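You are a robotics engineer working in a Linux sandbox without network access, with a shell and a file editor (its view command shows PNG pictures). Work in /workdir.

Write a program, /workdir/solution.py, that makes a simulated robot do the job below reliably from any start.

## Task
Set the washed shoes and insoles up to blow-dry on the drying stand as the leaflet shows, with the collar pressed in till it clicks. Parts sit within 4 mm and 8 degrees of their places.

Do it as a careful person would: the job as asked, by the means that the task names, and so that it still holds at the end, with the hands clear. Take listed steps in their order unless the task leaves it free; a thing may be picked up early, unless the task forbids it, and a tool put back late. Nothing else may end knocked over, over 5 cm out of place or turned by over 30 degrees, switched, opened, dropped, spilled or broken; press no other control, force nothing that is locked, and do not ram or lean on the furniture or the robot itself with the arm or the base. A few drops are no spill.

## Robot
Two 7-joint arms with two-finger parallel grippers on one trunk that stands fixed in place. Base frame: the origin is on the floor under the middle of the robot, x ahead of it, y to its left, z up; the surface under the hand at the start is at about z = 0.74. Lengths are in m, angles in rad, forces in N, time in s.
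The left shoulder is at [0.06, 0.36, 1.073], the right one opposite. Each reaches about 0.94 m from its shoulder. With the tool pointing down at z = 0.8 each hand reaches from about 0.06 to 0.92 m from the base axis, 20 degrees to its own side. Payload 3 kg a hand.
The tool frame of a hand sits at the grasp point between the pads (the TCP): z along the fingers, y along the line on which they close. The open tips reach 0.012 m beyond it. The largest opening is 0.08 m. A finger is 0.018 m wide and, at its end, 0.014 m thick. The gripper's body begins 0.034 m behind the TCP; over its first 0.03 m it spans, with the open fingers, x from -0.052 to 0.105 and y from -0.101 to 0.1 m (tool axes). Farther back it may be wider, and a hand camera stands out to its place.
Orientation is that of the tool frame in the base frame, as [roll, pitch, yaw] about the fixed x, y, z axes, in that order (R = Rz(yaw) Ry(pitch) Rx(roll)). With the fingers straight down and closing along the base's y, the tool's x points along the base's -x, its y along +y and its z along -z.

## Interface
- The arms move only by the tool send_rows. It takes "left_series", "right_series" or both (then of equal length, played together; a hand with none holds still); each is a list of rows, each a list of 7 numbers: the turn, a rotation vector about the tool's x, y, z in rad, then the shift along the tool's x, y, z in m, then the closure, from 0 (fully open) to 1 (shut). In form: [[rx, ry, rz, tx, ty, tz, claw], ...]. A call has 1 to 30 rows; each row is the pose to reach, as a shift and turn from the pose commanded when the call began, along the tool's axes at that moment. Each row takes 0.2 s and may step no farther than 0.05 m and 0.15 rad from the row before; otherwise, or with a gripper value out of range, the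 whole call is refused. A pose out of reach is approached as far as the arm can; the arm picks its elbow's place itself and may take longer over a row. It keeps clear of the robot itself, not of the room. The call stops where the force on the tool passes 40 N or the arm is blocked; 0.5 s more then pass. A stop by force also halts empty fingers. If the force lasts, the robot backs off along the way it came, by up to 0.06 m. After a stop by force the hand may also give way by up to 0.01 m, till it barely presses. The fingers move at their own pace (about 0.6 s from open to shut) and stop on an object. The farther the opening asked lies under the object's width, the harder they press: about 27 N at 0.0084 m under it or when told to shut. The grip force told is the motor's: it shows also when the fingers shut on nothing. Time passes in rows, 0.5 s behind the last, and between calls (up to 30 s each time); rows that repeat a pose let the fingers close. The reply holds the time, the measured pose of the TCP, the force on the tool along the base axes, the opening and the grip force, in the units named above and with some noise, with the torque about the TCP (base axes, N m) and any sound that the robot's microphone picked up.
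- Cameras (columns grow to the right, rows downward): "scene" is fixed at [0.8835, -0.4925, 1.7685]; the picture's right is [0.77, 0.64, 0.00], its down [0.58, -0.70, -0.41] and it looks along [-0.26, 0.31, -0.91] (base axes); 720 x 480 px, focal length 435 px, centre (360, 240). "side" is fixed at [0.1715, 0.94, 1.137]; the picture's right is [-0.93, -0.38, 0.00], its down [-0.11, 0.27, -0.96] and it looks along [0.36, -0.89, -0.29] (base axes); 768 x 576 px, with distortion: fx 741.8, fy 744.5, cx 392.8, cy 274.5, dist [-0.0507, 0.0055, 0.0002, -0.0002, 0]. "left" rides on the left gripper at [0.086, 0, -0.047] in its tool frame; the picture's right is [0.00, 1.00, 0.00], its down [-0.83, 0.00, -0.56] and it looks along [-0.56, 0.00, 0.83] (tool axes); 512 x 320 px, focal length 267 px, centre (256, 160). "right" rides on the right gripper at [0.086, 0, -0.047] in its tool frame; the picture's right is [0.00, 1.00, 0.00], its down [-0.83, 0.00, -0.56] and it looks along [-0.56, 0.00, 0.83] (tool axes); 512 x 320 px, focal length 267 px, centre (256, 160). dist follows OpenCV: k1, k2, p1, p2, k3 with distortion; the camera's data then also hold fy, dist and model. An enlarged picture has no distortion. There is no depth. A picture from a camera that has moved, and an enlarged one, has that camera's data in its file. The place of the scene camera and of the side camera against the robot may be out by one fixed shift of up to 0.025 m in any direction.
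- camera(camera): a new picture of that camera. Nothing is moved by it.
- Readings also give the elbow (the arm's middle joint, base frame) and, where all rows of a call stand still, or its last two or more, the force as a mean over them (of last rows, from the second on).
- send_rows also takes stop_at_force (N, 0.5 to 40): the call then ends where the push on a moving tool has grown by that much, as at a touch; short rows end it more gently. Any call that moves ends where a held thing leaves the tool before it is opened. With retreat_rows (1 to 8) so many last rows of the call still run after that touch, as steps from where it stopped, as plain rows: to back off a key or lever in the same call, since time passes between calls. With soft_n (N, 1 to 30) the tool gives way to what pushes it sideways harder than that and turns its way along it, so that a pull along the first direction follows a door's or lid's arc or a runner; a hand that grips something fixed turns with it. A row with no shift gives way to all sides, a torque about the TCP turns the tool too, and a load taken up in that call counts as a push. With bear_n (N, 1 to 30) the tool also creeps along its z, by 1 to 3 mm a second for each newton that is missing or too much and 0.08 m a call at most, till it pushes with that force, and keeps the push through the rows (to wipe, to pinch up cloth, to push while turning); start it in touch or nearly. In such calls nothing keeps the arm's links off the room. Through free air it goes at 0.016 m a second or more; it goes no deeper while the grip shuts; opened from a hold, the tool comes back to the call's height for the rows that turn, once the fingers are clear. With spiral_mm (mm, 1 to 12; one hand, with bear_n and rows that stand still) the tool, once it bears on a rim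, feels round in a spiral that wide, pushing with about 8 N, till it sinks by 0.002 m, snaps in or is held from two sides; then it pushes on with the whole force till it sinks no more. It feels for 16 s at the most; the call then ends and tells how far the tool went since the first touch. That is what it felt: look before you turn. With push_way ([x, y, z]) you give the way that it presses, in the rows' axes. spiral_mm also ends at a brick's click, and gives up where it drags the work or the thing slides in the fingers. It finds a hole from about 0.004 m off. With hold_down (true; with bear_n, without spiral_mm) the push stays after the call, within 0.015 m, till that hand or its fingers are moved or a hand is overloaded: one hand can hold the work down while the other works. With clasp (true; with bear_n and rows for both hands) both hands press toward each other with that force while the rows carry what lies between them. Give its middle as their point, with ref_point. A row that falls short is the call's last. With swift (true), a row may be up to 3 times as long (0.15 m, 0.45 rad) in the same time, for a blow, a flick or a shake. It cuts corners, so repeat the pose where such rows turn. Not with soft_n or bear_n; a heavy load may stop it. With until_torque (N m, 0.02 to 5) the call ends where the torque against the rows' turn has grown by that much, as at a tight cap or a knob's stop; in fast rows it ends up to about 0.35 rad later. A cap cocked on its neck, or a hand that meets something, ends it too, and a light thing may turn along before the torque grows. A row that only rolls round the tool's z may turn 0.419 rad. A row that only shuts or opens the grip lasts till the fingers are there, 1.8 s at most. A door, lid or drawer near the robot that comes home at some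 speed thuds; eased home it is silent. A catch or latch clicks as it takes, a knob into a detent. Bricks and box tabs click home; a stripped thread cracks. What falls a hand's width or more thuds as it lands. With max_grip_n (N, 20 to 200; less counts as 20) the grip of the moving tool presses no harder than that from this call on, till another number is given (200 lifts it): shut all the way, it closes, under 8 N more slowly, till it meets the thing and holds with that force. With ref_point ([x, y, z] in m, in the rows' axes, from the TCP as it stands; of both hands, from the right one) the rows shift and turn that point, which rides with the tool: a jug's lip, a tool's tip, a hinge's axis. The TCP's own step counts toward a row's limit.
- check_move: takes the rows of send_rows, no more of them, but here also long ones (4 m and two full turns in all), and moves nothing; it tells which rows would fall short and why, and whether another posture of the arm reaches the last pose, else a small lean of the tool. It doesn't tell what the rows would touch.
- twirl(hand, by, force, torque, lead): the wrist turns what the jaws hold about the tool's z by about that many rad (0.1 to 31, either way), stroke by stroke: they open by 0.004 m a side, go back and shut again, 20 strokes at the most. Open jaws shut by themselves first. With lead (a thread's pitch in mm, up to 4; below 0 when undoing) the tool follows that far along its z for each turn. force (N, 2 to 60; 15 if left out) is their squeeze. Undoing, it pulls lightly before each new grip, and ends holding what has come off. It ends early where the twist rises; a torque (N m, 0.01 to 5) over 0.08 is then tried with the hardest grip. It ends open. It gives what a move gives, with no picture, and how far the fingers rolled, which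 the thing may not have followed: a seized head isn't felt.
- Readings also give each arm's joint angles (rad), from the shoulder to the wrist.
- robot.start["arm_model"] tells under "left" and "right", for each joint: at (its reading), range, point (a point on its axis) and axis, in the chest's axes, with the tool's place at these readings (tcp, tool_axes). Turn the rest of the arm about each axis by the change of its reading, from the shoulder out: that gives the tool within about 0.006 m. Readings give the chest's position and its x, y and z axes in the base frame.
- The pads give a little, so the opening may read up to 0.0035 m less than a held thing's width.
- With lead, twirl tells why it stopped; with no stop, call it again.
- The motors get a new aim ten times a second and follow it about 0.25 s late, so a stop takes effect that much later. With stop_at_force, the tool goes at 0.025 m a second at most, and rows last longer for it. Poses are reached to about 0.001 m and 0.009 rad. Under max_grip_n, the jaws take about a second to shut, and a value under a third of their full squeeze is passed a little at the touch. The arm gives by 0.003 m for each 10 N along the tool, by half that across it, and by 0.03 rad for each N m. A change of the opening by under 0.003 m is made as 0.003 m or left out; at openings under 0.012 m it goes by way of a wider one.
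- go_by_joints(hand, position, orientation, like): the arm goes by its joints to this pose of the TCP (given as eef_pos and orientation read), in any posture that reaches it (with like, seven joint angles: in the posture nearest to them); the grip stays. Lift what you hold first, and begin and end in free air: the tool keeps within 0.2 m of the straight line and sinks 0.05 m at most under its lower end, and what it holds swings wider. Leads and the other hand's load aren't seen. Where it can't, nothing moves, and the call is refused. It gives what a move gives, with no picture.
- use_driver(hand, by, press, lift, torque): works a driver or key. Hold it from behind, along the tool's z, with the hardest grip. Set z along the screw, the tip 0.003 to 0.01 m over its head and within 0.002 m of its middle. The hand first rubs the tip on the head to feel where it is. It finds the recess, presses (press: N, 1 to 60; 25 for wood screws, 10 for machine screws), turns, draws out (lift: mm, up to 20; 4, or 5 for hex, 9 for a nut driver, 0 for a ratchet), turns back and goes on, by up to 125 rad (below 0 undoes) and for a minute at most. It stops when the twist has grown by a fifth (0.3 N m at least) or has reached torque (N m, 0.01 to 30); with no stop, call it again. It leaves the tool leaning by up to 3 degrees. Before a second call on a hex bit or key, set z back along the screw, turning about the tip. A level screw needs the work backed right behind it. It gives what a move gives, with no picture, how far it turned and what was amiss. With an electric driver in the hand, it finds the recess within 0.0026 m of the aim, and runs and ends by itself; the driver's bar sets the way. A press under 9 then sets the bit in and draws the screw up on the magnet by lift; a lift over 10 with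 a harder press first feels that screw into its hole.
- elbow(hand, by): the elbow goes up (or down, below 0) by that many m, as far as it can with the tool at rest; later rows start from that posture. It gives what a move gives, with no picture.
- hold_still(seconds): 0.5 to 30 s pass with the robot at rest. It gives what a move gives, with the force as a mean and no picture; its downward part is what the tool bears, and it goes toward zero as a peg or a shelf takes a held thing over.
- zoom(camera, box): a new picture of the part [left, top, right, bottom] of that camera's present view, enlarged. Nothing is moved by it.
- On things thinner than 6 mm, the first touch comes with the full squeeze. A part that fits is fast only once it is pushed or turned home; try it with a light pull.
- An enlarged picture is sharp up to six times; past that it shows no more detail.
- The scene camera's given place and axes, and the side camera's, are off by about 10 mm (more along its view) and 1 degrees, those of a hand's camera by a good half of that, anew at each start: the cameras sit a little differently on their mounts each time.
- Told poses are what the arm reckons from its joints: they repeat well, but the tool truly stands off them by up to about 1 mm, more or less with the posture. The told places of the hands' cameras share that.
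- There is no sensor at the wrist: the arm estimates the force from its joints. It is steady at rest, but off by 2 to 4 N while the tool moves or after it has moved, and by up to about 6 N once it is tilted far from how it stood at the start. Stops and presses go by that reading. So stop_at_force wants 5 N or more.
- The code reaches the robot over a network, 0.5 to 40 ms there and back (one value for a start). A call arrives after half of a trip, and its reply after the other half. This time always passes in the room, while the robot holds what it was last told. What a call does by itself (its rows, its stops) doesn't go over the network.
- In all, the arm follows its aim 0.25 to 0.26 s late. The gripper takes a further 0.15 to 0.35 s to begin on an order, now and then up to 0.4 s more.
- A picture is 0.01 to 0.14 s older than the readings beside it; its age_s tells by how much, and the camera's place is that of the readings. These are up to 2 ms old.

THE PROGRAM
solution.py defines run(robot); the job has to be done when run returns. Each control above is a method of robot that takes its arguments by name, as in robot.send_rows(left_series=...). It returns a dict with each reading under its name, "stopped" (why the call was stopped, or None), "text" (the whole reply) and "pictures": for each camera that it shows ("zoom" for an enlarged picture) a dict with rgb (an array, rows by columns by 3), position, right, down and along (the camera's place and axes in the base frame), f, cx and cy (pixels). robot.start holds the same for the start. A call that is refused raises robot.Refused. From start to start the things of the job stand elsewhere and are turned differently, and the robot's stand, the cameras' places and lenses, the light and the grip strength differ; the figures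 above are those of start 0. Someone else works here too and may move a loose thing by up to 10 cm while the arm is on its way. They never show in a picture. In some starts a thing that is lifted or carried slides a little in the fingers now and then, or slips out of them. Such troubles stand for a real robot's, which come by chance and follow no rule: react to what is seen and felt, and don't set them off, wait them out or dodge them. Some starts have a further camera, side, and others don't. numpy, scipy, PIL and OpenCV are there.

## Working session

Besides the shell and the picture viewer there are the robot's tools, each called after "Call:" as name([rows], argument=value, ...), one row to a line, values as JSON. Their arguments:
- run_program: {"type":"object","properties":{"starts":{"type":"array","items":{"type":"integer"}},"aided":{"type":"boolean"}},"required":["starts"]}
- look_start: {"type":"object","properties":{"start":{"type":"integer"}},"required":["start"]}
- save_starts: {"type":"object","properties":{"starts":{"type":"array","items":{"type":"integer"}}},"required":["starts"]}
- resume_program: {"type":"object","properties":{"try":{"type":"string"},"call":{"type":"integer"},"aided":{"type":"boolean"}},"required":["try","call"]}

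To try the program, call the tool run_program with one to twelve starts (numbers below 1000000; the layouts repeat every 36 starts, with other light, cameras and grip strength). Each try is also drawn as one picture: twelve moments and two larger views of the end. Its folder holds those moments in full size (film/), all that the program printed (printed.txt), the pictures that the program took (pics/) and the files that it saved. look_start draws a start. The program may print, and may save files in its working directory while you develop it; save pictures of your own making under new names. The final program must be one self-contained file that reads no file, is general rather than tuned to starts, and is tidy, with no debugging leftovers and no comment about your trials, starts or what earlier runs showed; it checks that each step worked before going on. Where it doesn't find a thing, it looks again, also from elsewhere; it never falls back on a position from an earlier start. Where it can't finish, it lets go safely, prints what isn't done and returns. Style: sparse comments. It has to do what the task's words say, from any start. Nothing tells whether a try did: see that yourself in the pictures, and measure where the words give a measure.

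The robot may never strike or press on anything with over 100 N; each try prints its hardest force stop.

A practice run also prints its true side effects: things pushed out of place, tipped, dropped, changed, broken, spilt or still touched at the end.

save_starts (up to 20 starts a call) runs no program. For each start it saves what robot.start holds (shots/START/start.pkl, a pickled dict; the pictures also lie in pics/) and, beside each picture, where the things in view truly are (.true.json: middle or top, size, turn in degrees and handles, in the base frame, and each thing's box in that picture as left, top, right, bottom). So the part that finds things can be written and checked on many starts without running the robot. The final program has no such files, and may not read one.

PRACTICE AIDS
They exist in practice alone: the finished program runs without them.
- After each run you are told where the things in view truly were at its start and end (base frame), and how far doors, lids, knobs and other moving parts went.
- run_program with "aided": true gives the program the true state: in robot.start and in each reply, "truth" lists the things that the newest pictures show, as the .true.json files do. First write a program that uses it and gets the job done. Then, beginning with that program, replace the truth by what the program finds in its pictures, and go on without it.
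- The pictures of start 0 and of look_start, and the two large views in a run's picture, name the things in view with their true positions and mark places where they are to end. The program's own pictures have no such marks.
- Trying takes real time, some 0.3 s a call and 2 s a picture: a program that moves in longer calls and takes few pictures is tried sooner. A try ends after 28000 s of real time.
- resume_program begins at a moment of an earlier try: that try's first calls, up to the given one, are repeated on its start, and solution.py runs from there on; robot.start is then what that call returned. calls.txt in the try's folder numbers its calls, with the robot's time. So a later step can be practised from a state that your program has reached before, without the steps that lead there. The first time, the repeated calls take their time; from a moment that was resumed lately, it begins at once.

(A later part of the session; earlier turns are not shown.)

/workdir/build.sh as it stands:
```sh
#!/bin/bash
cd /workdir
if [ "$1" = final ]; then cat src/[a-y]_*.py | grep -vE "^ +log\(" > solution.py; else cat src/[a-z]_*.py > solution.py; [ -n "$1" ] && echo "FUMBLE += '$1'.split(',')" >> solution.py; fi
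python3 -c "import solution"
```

```bash
cd /workdir; sed -n 420,860p src/g_job.py
```

```text
        self.job.watch(thing, [arm.picture(thing), self.side_view()] if self.watched else [arm.picture(thing)])


class Job(Scene):
    def __init__(self, robot):
        super().__init__(robot)
        self.tries, self.done, self.failures = dict.fromkeys(SEATS, 0), set(), 0

    @property
    def clicked(self):
        """The collar snaps as its catch takes and pops if it comes free."""
        return self.sounds[-1:] == ['snap']

    def filled(self, seat):
        """Whether the seat holds its thing. What was found right once is allowed a wider error of measurement."""
        if seat.kind is COLLAR:
            return self.clicked and bool(self.sitter(seat, ROUGHLY))
        if self.sitter(seat, seat.leeway * (1.3 if seat in self.done else 1)):
            self.done.add(seat)
            return True
        self.done.discard(seat)
        return False

    def next_seats(self):
        """The open seats of the first unfinished step, or of a held thing's step if it has something to go on.

        After several tries a rough fit has to do.
        """
        steps = [[seat for seat in seats
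                  if not (self.filled(seat) or self.tries[seat] > 3 and self.sitter(seat, ROUGHLY))] for seats in STEPS]
        for before, seats in zip([[], *STEPS], steps):
            if seats and seats[0].kind in [thing.kind for thing in self.held()]:
                if all(self.sitter(seat, ROUGHLY) for seat in before):
                    return seats
        return next(filter(None, steps), [])

    def free_spots(self, thing, room):
        """Up to four places in the middle of the table that have room for the thing."""
        spots, chosen = itertools.product(range(420, 700, 45), range(-360, 361, 45)), []
        for spot in sorted(spots, key=lambda s: abs(s[0] - 540) + abs(s[1])):
            if len(chosen) < 4 and all(length(np.subtract(spot, other)) > 120 for other in chosen):
                if room.to_things([(*spot, 15)], 200) > thing.mesh.radius + 25:
                    chosen.append(spot)
        return chosen

    def stations(self, thing, room):
        """Places where the thing can be put down to be taken anew."""
        kind, stops = thing.kind, []
        if kind is INSOLE:
            rack = self.all(RACK)[0]
            return [Stop(kind, [rack.T @ seat.local @ twin], 0, seat, rack) for seat in IN_RACK for twin in RACK.twins
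                    if room.to_things(apply(rack.T @ seat.local, [(0, 0, 35)])) > 10]
        yaws = (0,) if kind.round else range(0, 360 // len(kind.twins), 30)
        for spot, yaw, rest in itertools.product(self.free_spots(thing, room), yaws, kind.rests):
            T = turn(z=yaw) @ rest
            stops.append(Stop(kind, [shift(*(spot - apply(T, thing.mesh.centre)[:2])) @ T]))
        if kind is DRYER:
            stops += [Stop(kind, [base.T @ seat.local @ shift(z=z) @ spin for z in (0, 8, 16)], (0, 1, 2), seat, base)
                      for base, seat in ((self.all(HOLDER)[0], IN_HOLDER), (self.stand, IN_COLLAR)) for spin in SPINS]
        return stops

    def goal(self, seat):
        home = self.stand.T @ seat.local
        if seat.kind is not INSOLE:
            return Stop(seat.kind, [home], seat=seat, base=self.stand)
        leans = span(21, 3)
        sunk = np.minimum(20, 2.1 / np.tan(np.radians(abs(leans) + 0.01)))
        return Stop(INSOLE, [home @ shift(z=20 - d / 2) @ turn(x=a) @ shift(z=-d / 2) for a, d in zip(leans, sunk)],
                    (leans / 5) ** 2 + 2 * (sunk < 19), seat, self.stand)

    def plan(self, thing, goal):
        """The cost and the carries: direct if that is easy, else by way of a station or of the other hand."""
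        kind, room, source, own = thing.kind, self.room(thing), Stop(thing.kind, [thing.T]), []
        if thing.on_edge:
            leans = span(21, 3)
            poses = [thing.level @ shift(z=10) @ turn(x=lean) @ shift(z=-10) for lean in leans]
            source = Stop(kind, poses, (leans / 3) ** 2, actual=thing.T)
        for arm in self.arms.values():
            if arm.held:
                source, own = InHand(arm), [Grasp(arm.grip, arm.grasp.width, 8, 0, arm.grasp.spare)]
        best = cheapest(room, kind.holds() + own, [source, goal], np.inf)
        for enough, spare, start in ((28, False, source), (50, True, source), (50, True, Handover(kind, source))):
            if best[0] > enough:
                stops = [start, goal, *self.stations(thing, room)]
                best = min(best, cheapest(room, kind.holds(spare) + own, stops, best[0]), key=first)
        return best

    def watch(self, thing, views):
        """Fits the thing to a close picture of one hand or of both, and raises Mishap if it isn't there."""
        spread, least = ((4 * (len(views) > 1), 2, 0, 0.08, 0, 0.02), 0.3) if thing.on_edge else (None, 0.5)
        if self.track(thing, views, spread) < least:
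            raise Mishap(f'the {thing.kind.name} is not where it was', thing)

    def take(self, arm, thing, where, grasp, opening):
        """Grips the thing as if it lay at where; False if it has moved so far that a new plan is needed."""
        def frame():
            return thing.level if thing.on_edge else thing.T

        seen_as, T = inv(frame()) @ where, where @ grasp.T
        self.aim, arm.opening = (arm.side, T), opening
        self.go(arm, T @ shift(z=-STANDOFF))
        for look in range(6):
            self.watch(thing, [arm.picture(thing)])
            before, T = T, frame() @ seen_as @ grasp.T
            if np.greater(apart(T, where @ grasp.T), (8, 8)).any():
                return False
            arm.line(T @ shift(z=-45 if look else -55))
            if look and np.less(apart(T, before), (2.5, 3)).all():
                break
        racked = thing.on_edge and self.rack_of(thing)
        self.grip(arm, thing, T, grasp)
        if racked:
            self.ease(arm, racked)
        return True

    def rack_of(self, insole):
        return next((rack for rack in self.all(RACK) if length(rack.middle - insole.middle) < 50), None)

    def ease(self, arm, rack):
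        """An insole that leans outward jams in the rack, so it is set upright, which draws the rack a little nearer."""
        insole = arm.held
        lean = np.degrees(np.arcsin(insole.T[2, 1]))
        way = -np.sign(lean) * insole.level[:3, 1]
        if abs(lean) > 7 and dot(way, insole.middle - rack.middle) > 0:
            angle = min(abs(lean) - 4, 10)
            pull = shift(*3.5 * angle * way)
            upright = insole.T @ shift(z=10) @ turn(x=-np.sign(lean) * angle) @ shift(z=-10)
            for thing in [rack] + [other for other in self.others(insole) if other.on_edge and self.rack_of(other)]:
                thing.T = pull @ thing.T
            log('EASE', lean, pull[:3, 3])
            arm.line(pull @ upright @ arm.grip, 3)

    def grip(self, arm, thing, T, grasp):
        """Goes in along the fingers to T, shuts them and checks the hold."""
        opening, upright = arm.opening, thing.T[2, 2] > 0.9999 and thing.kind is not INSOLE
        arm.settle(T @ shift(z=-45))
        stopped = arm.feel(T, 9)
        if apply(T, hand_corners(opening))[:, 2].min() < 2.5:
            stopped = stopped or arm.feel(shift(z=-4) @ T, 6)
            arm.settle(shift(z=0.7) @ arm.T if stopped else T)
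        if apart(arm.T, T)[0] > 3.5:
            raise Mishap(f'the hand met something on its way to the {thing.kind.name}', thing)
        grip = grasp.T @ shift(z=(inv(T) @ arm.T)[2, 3])
        arm.open(0)
        arm.held, arm.grasp, arm.grip, arm.seen, arm.width = thing, grasp, grip, None, arm.gap
        arm.unsure, arm.strange = thing.kind is INSOLE, False
        if not arm.grips(grasp) or abs(arm.gap - grasp.width) > 6 or self.check_grip(arm) < 0.3:
            arm.held = None
            arm.open(opening)
            raise Mishap(f'the {thing.kind.name} is not well between the fingers', thing)
        if upright:
            arm.unsure |= max(apart(arm.grip, grip)) > 4
            arm.grip, thing.T = grip, arm.T @ inv(grip)

    def fit_held(self, arm, view, starts, spread):
        """The share of the held thing's outline that is found from the best of these starts, and the grip there."""
        thing, others = arm.held, self.others(arm.held)
        found = best_fit(thing, [view], others, starts, spread, arm.T, 0.9)
        if thing.kind is DRYER and found < 0.9:
            found = best_fit(thing, [view], others, thing.T @ DRYER.alike, spread, arm.T)
        grip, thing.T = inv(thing.T) @ arm.T, arm.T @ inv(arm.grip)
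        return found, grip

    def check_grip(self, arm):
        """Measures how the held thing sits in the fingers and returns the share of its outline that is found.

        After the first time only a clear slide counts.
        """
        thing = arm.held
        if thing.kind is DRYER and arm.grasp.close:
            arm.unsure = True
            return 1
        view, edge_on = arm.picture(thing), thing.kind is INSOLE and arm.grasp.width < 6
        if arm.seen is None or edge_on:
            spread = (0, 1, 0, 0, 0, 0) if edge_on else (2, 1, 2, 0.01, 0.06, 0.01)
            found, arm.grip = self.fit_held(arm, view, [arm.T @ inv(arm.grip)], spread)
            arm.seen = arm.grip
        else:
            thing.T = arm.T @ inv(arm.seen)
            found = fit(thing, [view], self.others(thing), (1,), np.zeros(6), arm.T)
            better, seen = self.fit_held(arm, view, slides(arm.T, arm.seen, 4, 5, 1), (2, 1, 2, 0.04, 0.06, 0.02))
            log('regrip', round(found, 2), round(better, 2), six(inv(seen) @ arm.seen))
            if better > found + 0.07 and (arm.unsure or np.greater(apart(inv(seen), inv(arm.seen)), (2, 3)).any()):
                found, arm.grip, arm.seen = better, arm.grip @ inv(arm.seen) @ seen, seen
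                log('ADOPT')
            arm.unsure |= found < 0.6 or max(apart(arm.seen, arm.grasp.T)) > 7 or abs(arm.gap - arm.width) > 2
        thing.T = arm.T @ inv(arm.grip)
        return found

    def call_helper(self, arm):
        """Brings the other hand to where it sees the held thing from the side; False if that fails."""
        helper, thing, room = arm.partner, arm.held, self.present()
        rim = apply(inv(arm.grip), thing.mesh.hull[::len(thing.mesh.hull) // 40 + 1])

        def rate(T):
            eye = apply(inv(arm.T) @ T, CAMERA[:3, 3])
            hidden = hand_mesh(round(arm.gap)).hides(eye, rim).mean()
            crowded = max(110 - room.to_other_arm(helper.side, T, WIDE, bulk(helper.side, T)), 0)
            return 40 * hidden + 30 * (1 - abs(unit(eye)[1])) ** 2 + (crowded / 25) ** 2

        T = room.viewpoint(helper.side, thing.middle - 15 * UP, 340, slopes=(20, 32, 44), rate=rate)[1]
        if T is not None:
            self.go_look(helper, T)
        return T is not None and apart(helper.T, T)[0] < 80

    def look_across(self, arm, view):
        """Measures with the other hand's camera how the held thing has slid and turned between the pads."""
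        found, grip = self.fit_held(arm, view, slides(arm.T, arm.grip, 6, 9, 3), (9, 1, 9, 0, 0.2, 0))
        grip = grip @ shift(y=(inv(grip) @ arm.grip)[1, 3])
        log('across', arm.held.kind.name, round(found, 2), six(inv(grip) @ arm.grip), truth_of(arm.held))
        arm.strange = found < 0.5
        if found > 0.6 and max(apart(inv(grip), inv(arm.grip))) > 1.2:
            arm.grip = arm.seen = grip
            arm.held.T = arm.T @ inv(grip)

    def hand_over(self, giver, where, twin, grasp):
        """Brings the held thing to where the other hand can take it with that grasp, and passes it on."""
        thing, taker = giver.held, giver.partner
        self.aim = giver.side, where
        self.lift(giver)
        self.go(giver, where)
        self.check_grip(giver)
        self.aim, taker.opening = (taker.side, thing.T @ twin @ grasp.T), grasp.opening
        self.go(taker, thing.T @ twin @ grasp.T @ shift(z=-STANDOFF))
        self.check_grip(giver)
        if giver.unsure:
            self.look_across(giver, taker.picture(thing, 35))
        self.grip(taker, thing, thing.T @ twin @ grasp.T, grasp)
        giver.held = None
        giver.open(giver.grasp.opening)
        giver.line(giver.T @ shift(z=-STANDOFF), 12)
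        self.park(giver)

    def lift(self, arm):
        if arm.held.mesh.lowest(arm.held.T) < 70:
            arm.line(shift(z=35) @ arm.T, 8)

    def put(self, arm, stop, where, opening):
        placing = Placing(self, arm, stop, where)
        placing.carry()
        placing.release(opening)

    def loose(self, thing):
        """Whether this is a part that lies about, neither seated nor in its holder."""
        standing = thing.on_edge or thing.kind is DRYER and thing.T[2, 2] > 0.9
        return bool(thing.kind.candidates) and not standing and all(self.sitter(s, NEAR) is not thing for s in SEATS)

    def move_aside(self, thing):
        """Carries the thing, lying as it does, to a free spot some way off; False if there is no way."""
        kind, room = thing.kind, self.room(thing)
        level = shift(*-thing.middle[:2], -thing.mesh.lowest(thing.T)) @ thing.T
        poses = np.array([shift(*spot) @ spin @ level for spot in self.free_spots(thing, room) for spin in SPINS
                          if length(spot - thing.middle[:2]) > 110])
        if not len(poses):
            return False
        stops = [Stop(kind, [thing.T]), Stop(kind, poses, abs(poses[:, 1, 3]) / 30)]
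        for source, stop, side, g in cheapest(room, kind.holds(True), stops, 70)[1]:
            log('ASIDE', kind.name, SIDES[side], thing.middle.round(), six(stop.choice(side, g)[0]))
            arm, (where, opening) = self.use(SIDES[side]), source.choice(side, g)
            if self.take(arm, thing, where, stop.holds[g], opening):
                self.put(arm, stop, *stop.choice(side, g))
            return True
        return False

    def make_room(self, thing):
        """Moves the thing, or else a loose one next to it, aside; False if none of them can be gripped."""
        cloud = apply(thing.T, thing.mesh.cloud[::5])
        gaps = {t: cdist(cloud, apply(t.T, t.mesh.cloud[::5])).min() for t in self.things if self.loose(t)}
        return any(gaps[other] < 45 and self.move_aside(other) for other in sorted(gaps, key=gaps.get))

    def drags(self, thing):
        """The clear ways to move a thing towards open space with the shut fingers, the best first.

        Each gives the hand, its pose, the shift, and whether it bears on the top rather than pushes from behind.
        """
        whole, room, cloud = self.room(), self.room(thing), apply(thing.T, thing.mesh.cloud)
        top = cloud[(cloud[:, 2] - 0.4 * length((cloud - thing.middle)[:, :2])).argmax()]
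        points = cloud[cloud[:, 2] > cloud[:, 2].min() + 3][::3] + UP

        def promise(way):
            gaps = np.array([room.distances(points + share * way, 45) for share in (0, 0.1, 0.25, 0.5, 0.75, 1)])
            blocked = (gaps < 3).mean(1)
            reach = min(length((top + way - shoulder)[:2]) for shoulder in SHOULDER.values())
            return gaps[-1].mean() - 250 * (blocked.max() - blocked[0]) - abs(reach - 560) / 6 + RANDOM.normal()

        def clear(room, side, poses):
            return all(np.isfinite(strain(side, T)) and room.gap(side, T, 0) > 2.5 for T in poses)

        ways = np.array([far * spin[:3, 0] for spin in SPINS for far in (45, 90, 135)])
        scores = np.array([promise(way) for way in ways])
        ways = [ways[k] for k in np.argsort(-scores)[:10] if scores[k] > scores.max() - 12]
        for on_top, way in itertools.product((False, True) if top[2] > 12 else (True,), ways):
            behind = thing.middle + unit(way) * (dot(cloud - thing.middle, unit(way)).min() - 25)
            poses = shift(*(top + 7 * UP if on_top else (*behind[:2], max(top[2] - 25, 7)))) @ FINGERTIPS
            costs = np.array([strain(side, poses) + room.doubt(side, poses) + 6 * poses[:, 2, 2] for side in SIDES])
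            for hand, k in sorted(np.argwhere(np.isfinite(costs)).tolist(), key=lambda at: costs[tuple(at)]):
                down = [shift(z=z) @ poses[k] for z in (0, 15, 30, 50)]
                along = [shift(*share * way) @ down[0] for share in (0.25, 0.5, 0.75, 1)] + [shift(*way) @ down[-1]]
                if clear(whole, SIDES[hand], down) and clear(room, SIDES[hand], along):
                    yield SIDES[hand], poses[k], way, on_top

    def drag(self, thing):
        for side, T, way, on_top in itertools.islice(self.drags(thing), 1):
            arm = self.use(side)
            log('DRAG', side, thing.middle.round(), way.round(), on_top, six(T @ DOWN))
            self.aim, arm.opening = (side, T), 0
            self.go(arm, shift(z=50) @ T)
            if arm.feel(shift(z=-15 * on_top) @ T, 6) == on_top:
                T = shift(z=-2 * on_top) @ arm.T
                arm.play([T, T, *between(T, shift(*way) @ T, 5, 3)], stop_at_force=18)
                log('  dragged', (arm.T - T)[:3, 3], arm.force, arm.gap)
                thing.T = shift(*(arm.T - T)[:2, 3]) @ thing.T
            arm.line(shift(z=50) @ arm.T)

    def bring(self, seats):
        """Takes one step towards filling one of the seats."""
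        kind = seats[0].kind
        for arm in self.arms.values():
            if arm.held and arm.held.kind is not kind:
                self.give_up(arm)
        for seat, cover in COVERS.items():
            if cover.kind is kind and self.sitter(seat, ROUGHLY):
                self.built_in[self.sitter(seat, ROUGHLY)] = seat
        settled = [self.sitter(seat, ROUGHLY) for seat in SEATS if seat.kind is kind and seat not in seats]
        things = self.held() or [thing for thing in self.all(kind) if thing not in settled]
        things.sort(key=lambda thing: abs(thing.middle[1]))
        seat = max(seats, key=lambda seat: (self.stand.T @ seat.local)[0, 3])
        for thing in list(things):
            spot = apply(inv(self.stand.T), thing.middle)
            if (abs(spot[:2]) < (170, 115)).all():
                things, seat = [thing], min(seats, key=lambda seat: length(seat.local[:3, 3] - spot))
        cost, carries, thing = min([(*self.plan(thing, self.goal(seat)), thing) for thing in things], key=first)
        log('plan', kind.name, round(cost, 1), len(carries), carries and type(carries[0][0]).__name__)
        if cost > 50 and self.sitter(seat, 1.5 * seat.leeway if carries else ROUGHLY):
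            self.tries[seat] += 4
            return
        strange = self.failures > 1 and any(arm.held and arm.strange for arm in self.arms.values())
        if strange or not carries or self.failures % 5 == 4:
            for arm in self.arms.values():
                if arm.held:
                    self.give_up(arm)
            if (carries or not self.make_room(thing)) and self.loose(thing):
                self.drag(thing)
            raise Mishap(f'there is no way to bring the {kind.name} to its place', thing)
        source, stop, side, g = carries[0]
        passing, taking = isinstance(source, Handover), (source, side, g)
        if passing:
            pick, meeting, twin = source.choice(side, g)
            taking = source.source, 1 - side, pick
        arm = self.use(SIDES[taking[1]])
        if not arm.held:
            where, opening = taking[0].choice(*taking[1:])
            if not self.take(arm, thing, where, stop.holds[taking[2]], opening):
                return
        if passing:
            self.hand_over(arm, meeting, twin, stop.holds[g])
        else:
            self.tries[seat] += stop.seat is seat
            self.put(arm, stop, *stop.choice(side, g))

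    def recover(self, mishap):
        """Backs away and takes stock."""
        thing = mishap.thing
        if self.aim and not isinstance(mishap, Slip):
            self.setbacks.append(self.aim)
        spot = (thing.middle if thing else self.aim[1][:3, 3]) * (1, 1, 0)
        for arm in self.arms.values():
            self.back_off(arm)
            arm.unsure = True
        if thing in self.others(*self.held()):
            self.forget(thing)
        if self.missing() or not self.held() or isinstance(mishap, Jam):
            self.review(spot)

    def work(self):
        self.survey()
        trouble, shaken, checked = None, False, False
        for _ in range(120):
            try:
                if trouble or self.missing():
                    mishap, trouble, shaken = trouble or Mishap('something is missing'), None, True
                    self.recover(mishap)
                elif shaken and not self.held():
                    shaken = False
                    self.review(self.stand.middle)
                elif self.next_seats():
                    checked = False
                    self.bring(self.next_seats())
                    self.failures = 0
                elif not checked:
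                    self.review(self.all(DRYER)[0].middle)
                    self.review(self.stand.middle)
                    checked = True
                else:
                    return
            except Mishap as mishap:
                log('MISHAP', mishap)
                trouble, self.failures = mishap, self.failures + 1
                if self.failures > 16:
                    raise Stuck(str(mishap)) from mishap

    def set_down(self, arm):
        """Lowers the held thing as it is, on a free spot if there is one, and lets go."""
        thing = arm.held
        for spot in self.free_spots(thing, self.room(thing)):
            with contextlib.suppress(Mishap):
                if arm.held:
                    self.lift(arm)
                    self.go(arm, shift(*(spot - thing.middle[:2]), 60 - thing.mesh.lowest(thing.T)) @ arm.T)
                break
        for _ in range(4):
            if not arm.held or arm.feel(shift(z=-100) @ arm.T, 7):
                break
        arm.held = None
        arm.open(arm.gap + 14)
        self.back_off(arm)

    def give_up(self, arm):
        thing = arm.held
        self.set_down(arm)
        raise Mishap(f'the {thing.kind.name} had to be set down', thing)

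    def finish(self):
        """Gets the hands empty and clear, and tells what isn't done."""
        for arm in sorted(self.arms.values(), key=lambda arm: arm.T[2, 3]):
            with contextlib.suppress(Mishap, arm.robot.Refused):
                if arm.held:
                    self.set_down(arm)
                self.park(arm)
        undone = [seat.kind.name for seat in SEATS if not (self.all(STAND) and self.filled(seat))]
        print('Not in place: ' + ', '.join(undone) if undone else 'All parts are in place.')


def run(robot):
    job = Job(robot)
    try:
        job.work()
    except (Mishap, Stuck, robot.Refused) as reason:
        print(f'Cannot go on: {reason}')
    job.finish()
```

```bash
cd /workdir; cat src/z_dev.py; cat tools/off.py tools/state.py tools/ed.py tools/sum.sh; cat runs/063_start30/printed.txt; cat runs/063_start33/printed.txt; ./build.sh
```

```text
# ---------------------------------------------------------------- development only
import pickle, time, traceback, warnings; warnings.filterwarnings('ignore')
np.set_printoptions(suppress=True, precision=2, linewidth=200)
NAMES = {'drying stand': STAND, 'leaflet': LEAFLET, 'wooden insole holder': RACK, 'wooden dryer holder': HOLDER,
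         'washed green shoe': SHOE, 'washed insole': INSOLE, 'pipe joiner': JOINER, 'air spout': SPOUT,
         'scent cartridge': CARTRIDGE, 'dryer collar': COLLAR, 'travel hair dryer': DRYER}
FUMBLE = []
DEV = dict(n=0, t=0, truth={}, views=[])
LOG = open('log.txt', 'w') if __name__ != 'solution' else None
def log(*a): print('[%d %.0fs]' % (DEV['n'], DEV['t']), *a, file=LOG, flush=True)
def six(T):
    return np.r_[T[:3, 3], Rotation.from_matrix(T[:3, :3]).as_euler('xyz', degrees=True)].round(1)
def truth_of(thing):
    c = [(np.array(t['centre']) * 1000 - TABLE, t) for t in DEV.get('now') or [] if NAMES.get(t['name']) is thing.kind]
    if not c: return ''
    p, t = min(c, key=lambda c: length(c[0] - thing.middle))
    return 'truth-est %s tilt %s/%.0f' % (((p - thing.middle) @ thing.T[:3, :3]).round(1), t['tilt'], np.degrees(np.arccos(min(1, thing.T[2, 2]))))
class Spy:
    def __init__(s, robot):
        s.robot, s.start, s.Refused = robot, robot.start, robot.Refused
        s.note(robot.start)
    def note(s, r):
        DEV['t'] = r.get('time', DEV['t'])
        if r.get('truth') and r.get('pictures'):
            job = DEV.get('job')
            for t in r['truth']:
                c = np.array(t['centre']) * 1000 - TABLE
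                mine = [length(th.middle - c) for th in job.all(NAMES.get(t['name']))] if job else []
                key = (t['name'], tuple(c.round(-1)))
                if mine and min(mine) > 8 and key not in DEV['truth']:
                    DEV['truth'][key] = 1; log('TRUTH off', t['name'], round(min(mine), 1), c, t['yaw'], t['tilt'])
            DEV['now'] = r['truth']; DEV.setdefault('alltruth', []).extend(r['truth'])
    def __getattr__(s, name):
        def call(**kw):
            DEV['n'] += 1
            try: r = getattr(s.robot, name)(**kw)
            except s.Refused as e: log('REFUSED', name, str(e)[:200]); raise
            s.note(r)
            opts = {k: v for k, v in kw.items() if 'series' not in k}
            if name == 'send_rows':
                side = 'left' if 'left_series' in kw else 'right'
                snd = [l for l in r['text'].split('\n') if 'sound' in l.lower() or 'heard' in l.lower()]
                if 'spiral_mm' in kw: log('  SPIRAL', [l for l in r['text'].split('\n') if not l.startswith(('left', 'right', 'time', 'chest', 'truth'))][:4])
                if r['stopped'] or 'bear_n' in kw or snd:
                    log('  rows', {k: v for k, v in opts.items() if k != 'push_way'}, 'F', np.array(r[side + '_contact_force']), 'gap', r[side + '_finger_gap'], 'STOP', (r['stopped'] or '').replace('the force on the tool changed by as much as was asked; the commanded pose now lies on the row', 'FORCE#').split('#')[0][:250], snd)
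                if not r['stopped'] and 'short' in r['text']: log('  SHORT', [l[:300] for l in r['text'].split('\n') if 'short' in l])
                if False:
                    DEV['shown'] = 1; log({k: v for k, v in r.items() if k not in ('truth', 'pictures', 'arm_model') and 'left' not in k and 'right' not in k and k != 'text'}); log(r['text'][:300])
            if name == 'elbow': log('  elbow', kw['hand'], r['stopped'], DEV.get('q' + kw['hand']), '->', np.array(r[kw['hand'] + '_joint angles']), r['text'][:100].split('\n')[0])
            if name == 'go_by_joints':
                log('  unwind', kw['hand'], r['stopped'], DEV.get('q' + kw['hand']), '->', np.array(r[kw['hand'] + '_joint angles']), 'off %.1f' % length(1e3 * (np.array(r[kw['hand'] + '_eef_pos']) - kw['position'])))
            for sd in SIDES:
                if sd + '_joint angles' in r:
                    DEV['q' + sd] = q = np.array(r[sd + '_joint angles']); DEV['drift'] = max(DEV.get('drift', 0), abs(q[2]))
            return r
        return call
_fit = fit
def fit(thing, views, others, reaches, spread, frame=None):
    before = thing.T.copy()
    q = _fit(thing, views, others, reaches, spread, frame)
    if reaches is not NARROWING: return q
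    quiet = frame is not None and (spread[0] == 9 or any(a.held is thing and a.seen is not None for a in DEV['job'].arms.values()))
    if quiet and q < DEV.get(('q', DEV['n']), 0): return q
    DEV['q', DEV['n']] = q
    if frame is None:
        key = ('f', DEV['n'], id(thing))
        if q < DEV.get(key, -1) + 0.05: return q
        DEV[key] = q
    if frame is None: log(' fit', thing.kind.name, len(views), 'q %.2f' % q, six(thing.T), 'moved %.1f %.1f' % apart(before, thing.T))
    elif not quiet: log(' grip', thing.kind.name, 'q %.2f' % q, 'delta', six(inv(frame) @ thing.T @ inv(before) @ frame))
    if len(views) == 1:
        v = views[0]; im = cv2.convertScaleAbs(v.rgb[..., ::-1], alpha=1.2)
        for u in v.project(v.outline(thing, others)[0])[0]: cv2.circle(im, tuple(int(x) for x in (u - 0.5) * 16), 8, (0, 0, 255), -1, cv2.LINE_AA, 4)
        cv2.imwrite('fit_%03d_%s.jpg' % (DEV['n'], thing.kind.name[:6].strip()), im)
    return q
_cal = calibrate
def calibrate(arms, things, views, reaches):
    t0 = time.process_time(); before = [t.T.copy() for t in things]
    _cal(arms, things, views, reaches)
    log('mounts', {a.side: np.r_[a.mount[:3, 3], np.degrees(untwist(a.mount)[3:])] for a in arms}, 'cpu %.1f' % (time.process_time() - t0))
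    for t, b in zip(things, before):
      if max(apart(b, t.T)) > 2.5: log('   ', t.kind.name, six(t.T), 'moved %.1f %.1f' % apart(b, t.T))
_pic = Arm.picture
def picture(s, *a):
    v = _pic(s, *a); job = DEV['job']
    DEV['views'].append(dict(n=DEV['n'], side=s.side, T=s.T, gap=s.gap, mount=s.mount, white=s.white, f=v.f, cx=v.centre[0], cy=v.centre[1],
                             png=cv2.imencode('.png', v.rgb)[1].tobytes(), truth=DEV.get('now'),
                             things=[(t.kind.name, t.T.copy(), t is s.held) for t in job.things]))
    return v
Arm.picture = picture
_init = Job.__init__
def init(s, robot):
    _init(s, robot); DEV['job'] = s
Job.__init__ = init
_open = Arm.open
def open_(s, o):
    _open(s, o); log('  open', s.side, round(o, 1), '-> gap', round(s.gap, 1), 'F', s.force, 'q', s.joints)
Arm.open = open_
_take = Job.take
def take(s, arm, thing, where, grasp, opening):
    log('TAKE', arm.side, thing.kind.name, 'grasp', six(grasp.T @ DOWN), 'opening', opening, 'tool', six(where @ grasp.T @ DOWN))
    return _take(s, arm, thing, where, grasp, opening)
Job.take = take
_put = Job.put
def put(s, arm, stop, where, opening):
    log('PUT', six(where), 'tool', six(where @ arm.grip @ DOWN), 'F', arm.force)
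    th = arm.held
    if th.kind.name in FUMBLE and stop.seat in SEATS:
        FUMBLE.remove(th.kind.name); rng = np.random.default_rng(int(1e3 * abs(th.T[0, 3])))
        s.lift(arm); room = s.room(th)
        for k in range(300):
            spot = np.r_[th.middle[:2] + rng.uniform() * (s.stand.middle - th.middle)[:2] + rng.normal(size=2) * (30 + k / 2), 0]
            R = twist(np.r_[0, 0, 0, unit(np.r_[rng.normal(size=2), 0]) * np.radians(rng.uniform(35, 70))]) @ pose(th.T[:3, :3], 0)
            R[:3, 3] = spot - R[:3, :3] @ th.mesh.centre; R[2, 3] += 45 - th.mesh.lowest(R)
            if s.table.holds(spot, 110) and spot[0] < 830 and room.to_things([spot + 15 * UP], 200) > th.mesh.radius + 10 and room.toll(arm.side, R @ arm.grip, 80, 80) < 3 and strain(arm.side, R @ arm.grip) < 3: break
        s.go(arm, R @ arm.grip); arm.held = None; arm.open(80); arm.line(arm.T @ shift(z=-60))
        raise Slip('FUMBLED ' + th.kind.name, th)
    if th.kind.name + '+' in FUMBLE and stop.seat in SEATS:
        FUMBLE.remove(th.kind.name + '+'); a = np.random.default_rng(int(1e3 * abs(th.T[0, 3]))).uniform(0, 6.28)
        where = shift(2.8 * np.cos(a), 2.8 * np.sin(a)) @ where; log('SKEW', (inv(stop.base.T) @ where)[:2, 3] - stop.seat.local[:2, 3])
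    _put(s, arm, stop, where, opening)
Job.put = put
_release = Placing.release
def release(s, opening):
    _release(s, opening)
    if s.seat:
        H = s.frame @ s.seat.local @ s.seat.sag
        log('placed', six(inv(H) @ s.thing.T), np.round(s.thing.kind.misfit(s.thing.T, H), 1), truth_of(s.thing))
Placing.release = release
_finish = Job.finish
def finish(s):
    _finish(s)
    for seat in SEATS if s.all(STAND) else ():
        t = s.sitter(seat, (30, 40)); log('END', seat.kind.name, t and np.round(seat.kind.misfit(t.T, s.stand.T @ seat.local @ seat.sag), 1))
Job.finish = finish
_run = run
def run(robot):
    t0 = time.time()
    try: _run(Spy(robot))
    except Exception: log(traceback.format_exc()); print(traceback.format_exc()[-120:])
    if 'truth' in robot.start:
        T = {}
        for t in robot.camera(camera='scene')['truth'] + DEV.get('now', []): T.setdefault((t['name'], tuple(t['centre'])), t)
        T = list(T.values()); st = [t for t in T if NAMES[t['name']] is STAND]; out = []
        if st:
            c0 = np.array(st[0]['centre']) * 1000 - TABLE - (0, 0, 21); yaw = st[0]['yaw']
            for mine in DEV['job'].all(STAND):
                c0 = c0 + np.clip(mine.T[:3, 3] - c0, -0.3, 0.3); yaw += np.clip((heading_of(mine.T) - yaw + 180) % 360 - 180, -0.5, 0.5)
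            B = shift(*c0) @ turn(z=yaw)
            for seat in SEATS:
                H = B @ seat.local; want = apply(H, seat.kind.mesh.centre)
                c = [(length(np.array(t['centre']) * 1000 - TABLE - want), k) for k, t in enumerate(T) if NAMES[t['name']] is seat.kind]
                if c:
                    d, k = min(c); t = T[k]; n = 180 if seat.kind is CARTRIDGE else 360
                    dy = 0 if seat.kind.round else (t['yaw'] - st[0]['yaw'] + n / 2) % n - n / 2
                    out.append('%s %.1f/%d/%d' % (seat.kind.name[:3], d, dy, t['tilt']))
                    log('TRUE', seat.kind.name, ((np.array(t['centre']) * 1000 - TABLE - want) @ B[:3, :3]).round(1), dy, t['tilt'])
                else: out.append(seat.kind.name[:3] + ' ?')
        print(' '.join(out)); log('TRUE', ' '.join(out))
    pickle.dump(DEV['views'], open('views.pkl', 'wb'))
    print('real %.0f robot %.0f calls %d q3 %.2f' % (time.time() - t0, DEV['t'], DEV['n'], DEV['drift']))
import sys; sys.path.insert(0,'/workdir')
import pickle,warnings; warnings.filterwarnings('ignore')
import solution as S
from solution import *
S.log=lambda *a: print(*a)
BYNAME={k.name:k for k in NAMES.values()}
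class FArm: pass
def load(run,sel=lambda d:True,mount='last'):
    D=pickle.load(open(f'/workdir/runs/{run}/views.pkl','rb')); arms={}
    for side in SIDES:
        a=arms[side]=FArm(); a.side=side; a.held=None
        ms=[d['mount'] for d in D if d['side']==side]; a.mount=ms[-1] if mount=='last' and ms else np.eye(4)
    for side in SIDES:
        p=arms[side].partner=FArm(); p.T=shift(z=-5000); p.gap=80
    V=[]
    for i,d in enumerate(D):
        d['i']=i
        if not sel(d): continue
        a=arms[d['side']]; a.T=d['T']; a.gap=d['gap']
        v=View(a,dict(rgb=cv2.imdecode(np.frombuffer(d['png'],np.uint8),1),f=d['f'],cx=d['cx'],cy=d['cy'])); v.d=d; V.append(v)
    return arms,V
def things_of(v): return [Thing(BYNAME[n],T.copy()) for n,T,h in v.d['things']]
from tools.off import *
def job_at(run, i=-1):
    D=pickle.load(open(f'/workdir/runs/{run}/views.pkl','rb')); d=D[i]
    job=Job.__new__(Job); job.things=[Thing(BYNAME[n],T.copy()) for n,T,h in d['things']]
    job.table=Table()
    arms,V=load(run,lambda d:d['i']<4,None)
    locate_fingers(arms['left'],V); arms['left'].white=white_of(V); job.table.measure(V)
    job.arms=arms; job.tries=dict.fromkeys(SEATS,0); job.sounds=["snap"]; job.done=set(); job.setbacks=[]
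    for a in arms.values(): a.T=PARK[a.side]; a.opening=a.gap=80
    return job
def edit(p,*pairs):
    p='/workdir/src/'+p; s=open(p).read()
    for a,b in pairs:
        assert a in s,(p,a[:70]); s=s.replace(a,b)
    open(p,'w').write(s)
def cut(p,a,b,new):
    p='/workdir/src/'+p; s=open(p).read(); i=s.index(a); j=s.index(b,i) if b else len(s)
    open(p,'w').write(s[:i]+new+s[j:])
#!/bin/bash
# short summary of runs
for d in /workdir/runs/$1*; do echo "== $(basename $d) $(tail -1 $d/printed.txt)"; grep -E "MISHAP|LOOK|REFUSED|Error|Stuck|thud|ADOPT|DRAG|ASIDE|40 N|EASE|plan .* ([3-9][0-9]\.|inf)" $d/log.txt | cut -c1-${2:-130} | head -${3:-12}; done
Cannot go on: the dryer holder cannot be found
Not in place: shoe, shoe, insole, insole, joiner, joiner, spout, spout, cartridge, collar, dryer
Not in place: dryer
```

Call:
run_program(starts=[30,33], aided=true)

```text
start 30: the program ran to its end; ended at 211 s after 126 calls; force stops 0; side effects: none; picture: runs/064_start30/film.png
truly, at the start (base frame, m): drying stand middle [0.662, -0.09, 0.761], turned -93.0 degrees; washed green shoe middle [0.386, 0.125, 0.774], turned -154.0 degrees; washed insole middle [0.729, 0.241, 0.782], turned -85.0 degrees; pipe joiner middle [0.928, -0.293, 0.771], turned -167.0 degrees; air spout middle [0.505, -0.511, 0.768], turned 129.0 degrees; washed green shoe middle [0.637, 0.218, 0.774], turned -85.0 degrees; washed insole middle [0.769, 0.244, 0.782], turned -85.0 degrees; pipe joiner middle [0.442, -0.246, 0.771], turned -148.0 degrees; air spout middle [0.412, -0.144, 0.768], turned -1.0 degrees; scent cartridge middle [0.586, -0.357, 0.751], turned 10.0 degrees; travel hair dryer middle [0.718, -0.382, 0.817], turned -89.0 degrees; dryer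 collar middle [0.507, -0.344, 0.76], turned -177.0 degrees; wooden insole holder middle [0.751, 0.243, 0.76], turned -85.0 degrees; leaflet middle [0.93, -0.042, 0.873], turned -89.0 degrees; wooden dryer holder middle [0.717, -0.337, 0.758], turned -89.0 degrees
truly, at the end (base frame, m): drying stand middle [0.662, -0.09, 0.761], turned -93.0 degrees; washed green shoe middle [0.386, 0.125, 0.774], turned -154.0 degrees; washed insole middle [0.729, 0.241, 0.782], turned -85.0 degrees; air spout middle [0.505, -0.511, 0.768], turned 129.0 degrees; washed green shoe middle [0.637, 0.218, 0.774], turned -85.0 degrees; washed insole middle [0.769, 0.244, 0.782], turned -85.0 degrees; pipe joiner middle [0.442, -0.246, 0.771], turned -148.0 degrees; air spout middle [0.412, -0.144, 0.768], turned -1.0 degrees; scent cartridge middle [0.586, -0.357, 0.751], turned 10.0 degrees; travel hair dryer middle [0.718, -0.382, 0.817], turned -89.0 degrees; dryer collar middle [0.507, -0.344, 0.76], turned -177.0 degrees; wooden dryer holder middle [0.717, -0.337, 0.758], turned -89.0 degrees
Cannot go on: the dryer holder cannot be found
Not in place: shoe, shoe, insole, insole, joiner, joiner, spout, spout, cartridge, collar, dryer
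sho 246.9/8/0 sho 260.8/8/0 ins 313.1/8/3 ins 277.9/8/3 joi 196.1/0/0 joi 275.5/0/0 spo 214.1/92/0 spo 299.0/92/0 car 153.6/-77/0 col 195.8/0/0 dry 139.7/4/2
real 97 robot 211 calls 125 q3 0.50

start 33: the program ran to its end; ended at 1094 s after 806 calls; force stops 0; side effects: none; picture: runs/064_start33/film.png
truly, at the start (base frame, m): drying stand middle [0.634, 0.011, 0.761], turned -97.0 degrees; washed green shoe middle [0.337, 0.288, 0.774], turned 60.0 degrees; washed insole middle [0.687, 0.315, 0.782], turned -88.0 degrees; pipe joiner middle [0.602, -0.353, 0.771], turned -27.0 degrees; air spout middle [0.579, -0.254, 0.768], turned 127.0 degrees; washed green shoe middle [0.552, 0.332, 0.774], turned 72.0 degrees; washed insole middle [0.727, 0.316, 0.782], turned -88.0 degrees; pipe joiner middle [0.439, -0.216, 0.771], turned -176.0 degrees; air spout middle [0.615, -0.447, 0.768], turned -93.0 degrees; scent cartridge middle [0.399, -0.141, 0.751], turned 59.0 degrees; travel hair dryer middle [0.792, -0.409, 0.761], turned 67.0 degrees; dryer collar middle [0.491, -0.424, 0.76], turned -63.0 degrees; wooden dryer holder middle [0.738, -0.24, 0.758], turned -90.0 degrees; wooden insole holder middle [0.709, 0.315, 0.76], turned -88.0 degrees; leaflet middle [0.909, 0.053, 0.873], turned -95.0 degrees
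truly, at the end (base frame, m): drying stand middle [0.634, 0.011, 0.761], turned -97.0 degrees; washed green shoe middle [0.599, 0.076, 0.786], turned -97.0 degrees; washed insole middle [0.538, 0.082, 0.784], turned -97.0 degrees; pipe joiner middle [0.67, -0.061, 0.789], turned 4.0 degrees; air spout middle [0.588, -0.011, 0.822], turned -97.0 degrees; washed green shoe middle [0.686, 0.066, 0.786], turned -97.0 degrees; washed insole middle [0.745, 0.06, 0.784], turned -97.0 degrees; pipe joiner middle [0.583, -0.05, 0.789], turned -153.0 degrees; air spout middle [0.675, -0.021, 0.822], turned -97.0 degrees; scent cartridge middle [0.619, -0.119, 0.769], turned 83.0 degrees; travel hair dryer middle [0.613, -0.164, 0.855], turned -97.0 degrees; dryer collar middle [0.619, -0.12, 0.794], turned -32.0 degrees
All parts are in place.
sho 1.5/0/0 sho 1.6/0/0 ins 2.4/0/5 ins 2.4/0/4 joi 1.4/0/3 joi 0.9/0/3 spo 4.1/0/4 spo 4.4/0/4 car 1.3/0/0 col 0.6/0/0 dry 1.8/0/3
real 609 robot 1094 calls 805 q3 1.04
```

```bash
cd /workdir; grep -E "find|mounts" runs/064_start30/log.txt | cut -c1-160; grep -E "dryer|END|MISHAP|plan" runs/064_start33/log.txt | cut -c1-170 | tail -50; grep -h "find dryer holder" runs/0[56]*/log.txt | awk '{print $6}' | sort -n | head -40 | tr '\n' ' '
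```

```text
[33 45s] find leaflet 0.95 [924.9 -44.7   0.   -0.    0.  -89.2]
[33 45s] find stand 1.1 [662.  -87.2  -0.   -0.    0.  -93.2]
[33 45s] mounts {'left': array([ 2.34,  1.99, -9.19, -0.08, -0.26,  0.13]), 'right': array([ 7.57, -2.32, -3.35,  0.39,  0.25, -0.31])} cpu 0.1
[33 45s] find dryer holder 0.5 [ 685.3 -337.     0.     0.    -0.  -179.5]
[33 45s] find dryer holder 0.44 [742.1 290.3  -0.   -0.    0.  -17.8]
[33 45s] find insole rack 1.16 [746.4 241.4  -0.    0.   -0.  -84.9]
[33 45s] find shoe 1.09 [ 384.   125.    -0.    -0.    -0.  -154.4]
[33 45s] find shoe 1.07 [632.7 216.9   0.   -0.    0.  -85.5]
[33 45s] find insole 1.21 [727.3 238.5  10.    2.5   0.  -85.3]
[33 45s] find insole 0.81 [768.2 241.   10.    4.6  -0.  -85. ]
[33 45s] find spout 1.05 [ 413.  -143.6    0.     0.     0.    -1. ]
[33 45s] find spout 1.01 [ 505.7 -511.    -0.    -0.     0.   128.7]
[33 45s] find cartridge 1.45 [ 587.  -356.2    0.    -0.    -0.  -169.5]
[33 45s] find collar 1.4 [ 507.4 -344.     0.     0.    -0.    59.8]
[33 45s] find dryer 0.48 [ 925.3 -313.1   22.5  -86.7   -7.8   38.1]
[33 45s] find dryer 0.46 [ 856.1 -280.    21.3  -85.9   -8.4   -9.8]
[33 45s] find joiner 1.23 [ 928.6 -293.1    0.     0.     0.  -171.7]
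[33 45s] find joiner 0.9 [ 442.3 -246.3   -0.     0.    -0.   -17.5]
[33 45s] find joiner 0.91 [ 441.5 -246.9   -0.     0.    -0.   -77.8]
[60 96s] find dryer holder -1 None
[60 96s] find dryer holder -1 None
[60 96s] find dryer 0.35 [ 592.8 -307.2   21.6  -86.     5.2  -24.9]
[60 96s] find dryer 0.41 [ 869.4 -321.8   19.9  -84.9    4.7    8.6]
[60 96s] find joiner 1.1 [ 442.9 -246.1   -0.     0.    -0.   -91. ]
[91 146s] find dryer holder -1 None
[91 146s] find dryer holder -1 None
[91 146s] find dryer 0.42 [ 665.6  -74.7   19.7  -83.3    7.5 -167.9]
[91 146s] find dryer 0.43 [ 657.5  -87.6   19.7  -80.7   10.  -161.2]
[121 196s] find dryer holder -1 None
[121 196s] find dryer holder -1 None
[121 196s] find dryer 1.13 [ 717.6 -336.5    9.1    0.3    2.5  -89.1]
[625 839s] TAKE right dryer grasp [  0.   0. 112.   0.   0. 160.] opening 76.4 tool [ 618.9 -120.6  158.6    0.6   -1.7   62.8]
[629 847s]  fit dryer 1 q 0.89 [ 618.7 -118.2   46.6    0.     1.8  -97. ] moved 1.3 0.2
[631 848s]  fit dryer 1 q 0.88 [ 618.9 -117.9   46.6    0.     1.8  -96.8] moved 0.3 0.2
[638 857s]  grip dryer q 0.89 delta [ 0.5 -0.2 -0.2  0.1  1.1  0.3]
[638 857s]  grip dryer q 0.89 delta [ 0.  -0.   0.   0.1  0.1  0. ]
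[638 857s]  grip dryer q 0.55 delta [ 1.3 -0.6 -1.3  0.2  0.1 -1.4]
[638 857s]  grip dryer q 0.58 delta [-0.2  0.1  0.1  0.1  0.   0.5]
[638 857s]  grip dryer q 0.47 delta [-0.3  0.1 -0.2 -0.1 -0.9  0.2]
[638 857s]  grip dryer q 0.56 delta [-0.3 -0.   0.2  0.3  0.5 -0.1]
[638 857s]  grip dryer q 0.50 delta [-0.5  0.1 -0.4 -0.1 -1.6  0. ]
[638 857s]  grip dryer q 0.55 delta [-0.5  0.1  0.4  0.2  0.3  0.6]
[638 857s]  grip dryer q 0.47 delta [-0.3  0.   0.1  0.3  0.1 -0.7]
[638 857s]  grip dryer q 0.54 delta [-0.3  0.   0.2  0.4  0.5 -0.1]
[653 872s]  fit dryer 1 q 0.84 [ 618.4 -120.5   46.6    0.     1.8  -96.8] moved 1.5 0.1
[665 890s]  fit dryer holder 3 q 0.98 [ 738.  -240.2    0.     0.     0.  -180. ] moved 0.5 0.1
[665 890s]  fit dryer 3 q 0.87 [ 618.8 -119.4   46.6    0.1    2.3  -96.5] moved 1.4 0.7
[675 908s] plan spout 12.1 1 Stop
[715 962s]  fit dryer holder 3 q 0.97 [ 737.8 -239.6    0.     0.     0.   179.9] moved 0.6 0.1
[715 962s]  fit dryer 3 q 0.91 [ 618.5 -119.2   47.1    0.     2.1  -96.5] moved 0.8 0.4
[724 976s]  fit dryer 2 q 0.97 [ 619.3 -119.    47.4    0.2    2.2 -100.6] moved 0.8 4.1
[724 976s] plan spout 12.1 1 Stop
[749 1008s] plan dryer 12.0 1 Stop
[752 1015s] TAKE right dryer grasp [  0.   0. 112.   0.   0. 160.] opening 76.4 tool [ 618.2 -123.4  159.3    0.5   -2.2   59.3]
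[756 1021s]  fit dryer 1 q 0.84 [ 619.1 -119.6   47.4    0.2    2.2  -96.7] moved 0.5 4.0
[758 1023s]  fit dryer 1 q 0.85 [ 618.9 -119.9   47.4    0.2    2.2  -96.5] moved 0.3 0.1
[765 1032s]  grip dryer q 0.89 delta [ 1.  -0.2 -0.1 -0.5 -0.3 -0.1]
[765 1032s]  grip dryer q 0.90 delta [-0.  -0.  -0.  -0.2 -0.1 -0.1]
[765 1032s]  grip dryer q 0.59 delta [ 1.3 -0.7 -1.3  0.2  0.2 -1.7]
[765 1032s]  grip dryer q 0.55 delta [-0.5  0.   0.3 -0.2  0.   0.5]
[765 1032s]  grip dryer q 0.51 delta [-0.7  0.1  0.2 -0.3 -0.4  0.4]
[765 1032s]  grip dryer q 0.58 delta [-0.4 -0.1  0.3  0.1  0.4 -0.4]
[765 1032s]  grip dryer q 0.53 delta [-0.7  0.1  0.  -0.3 -0.8  0.1]
[765 1032s]  grip dryer q 0.57 delta [-0.6  0.   0.4 -0.1  0.2  0.4]
[765 1032s]  grip dryer q 0.46 delta [-0.7 -0.   0.8  0.1  1.  -0.7]
[765 1032s]  grip dryer q 0.54 delta [ 0.2 -0.2 -0.5  0.1  0.1  0.1]
[780 1047s]  fit dryer 1 q 0.81 [ 618.4 -120.5   46.6    0.     1.8  -97.1] moved 1.4 0.3
[791 1063s]  fit dryer holder 3 q 0.98 [ 738.2 -240.4    0.     0.     0.  -179.9] moved 0.9 0.2
[791 1063s]  fit dryer 3 q 0.86 [ 618.9 -119.4   46.5    0.2    2.3  -96.9] moved 1.4 0.7
[805 1094s] END shoe [1.2 0.1]
[805 1094s] END shoe [1.2 0.2]
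[805 1094s] END insole [1.9 5.2]
[805 1094s] END insole [1.3 3.8]
[805 1094s] END joiner [0.5 0. ]
[805 1094s] END joiner [0.4 0. ]
[805 1094s] END spout [0.6 1. ]
[805 1094s] END spout [1.  0.9]
[805 1094s] END cartridge [0.8 0.1]
[805 1094s] END collar [0.3 0. ]
[805 1094s] END dryer [0.9 0.5]
[805 1094s] TRUE dryer [ 1.7 -0.1 -0.7] 0.0 3
-1 -1 -1 -1 -1 -1 0.44 0.5 0.95 0.95 0.97 0.98 1.01 1.04 1.06 1.07 1.09 1.1 1.15 1.16 1.2 1.23 1.24 1.27 1.27 1.28 1.31 1.34 1.34 1.34 1.35 1.36 1.37 1.38 1.39 1.41 1.42 1.43 1.44 1.44 
```

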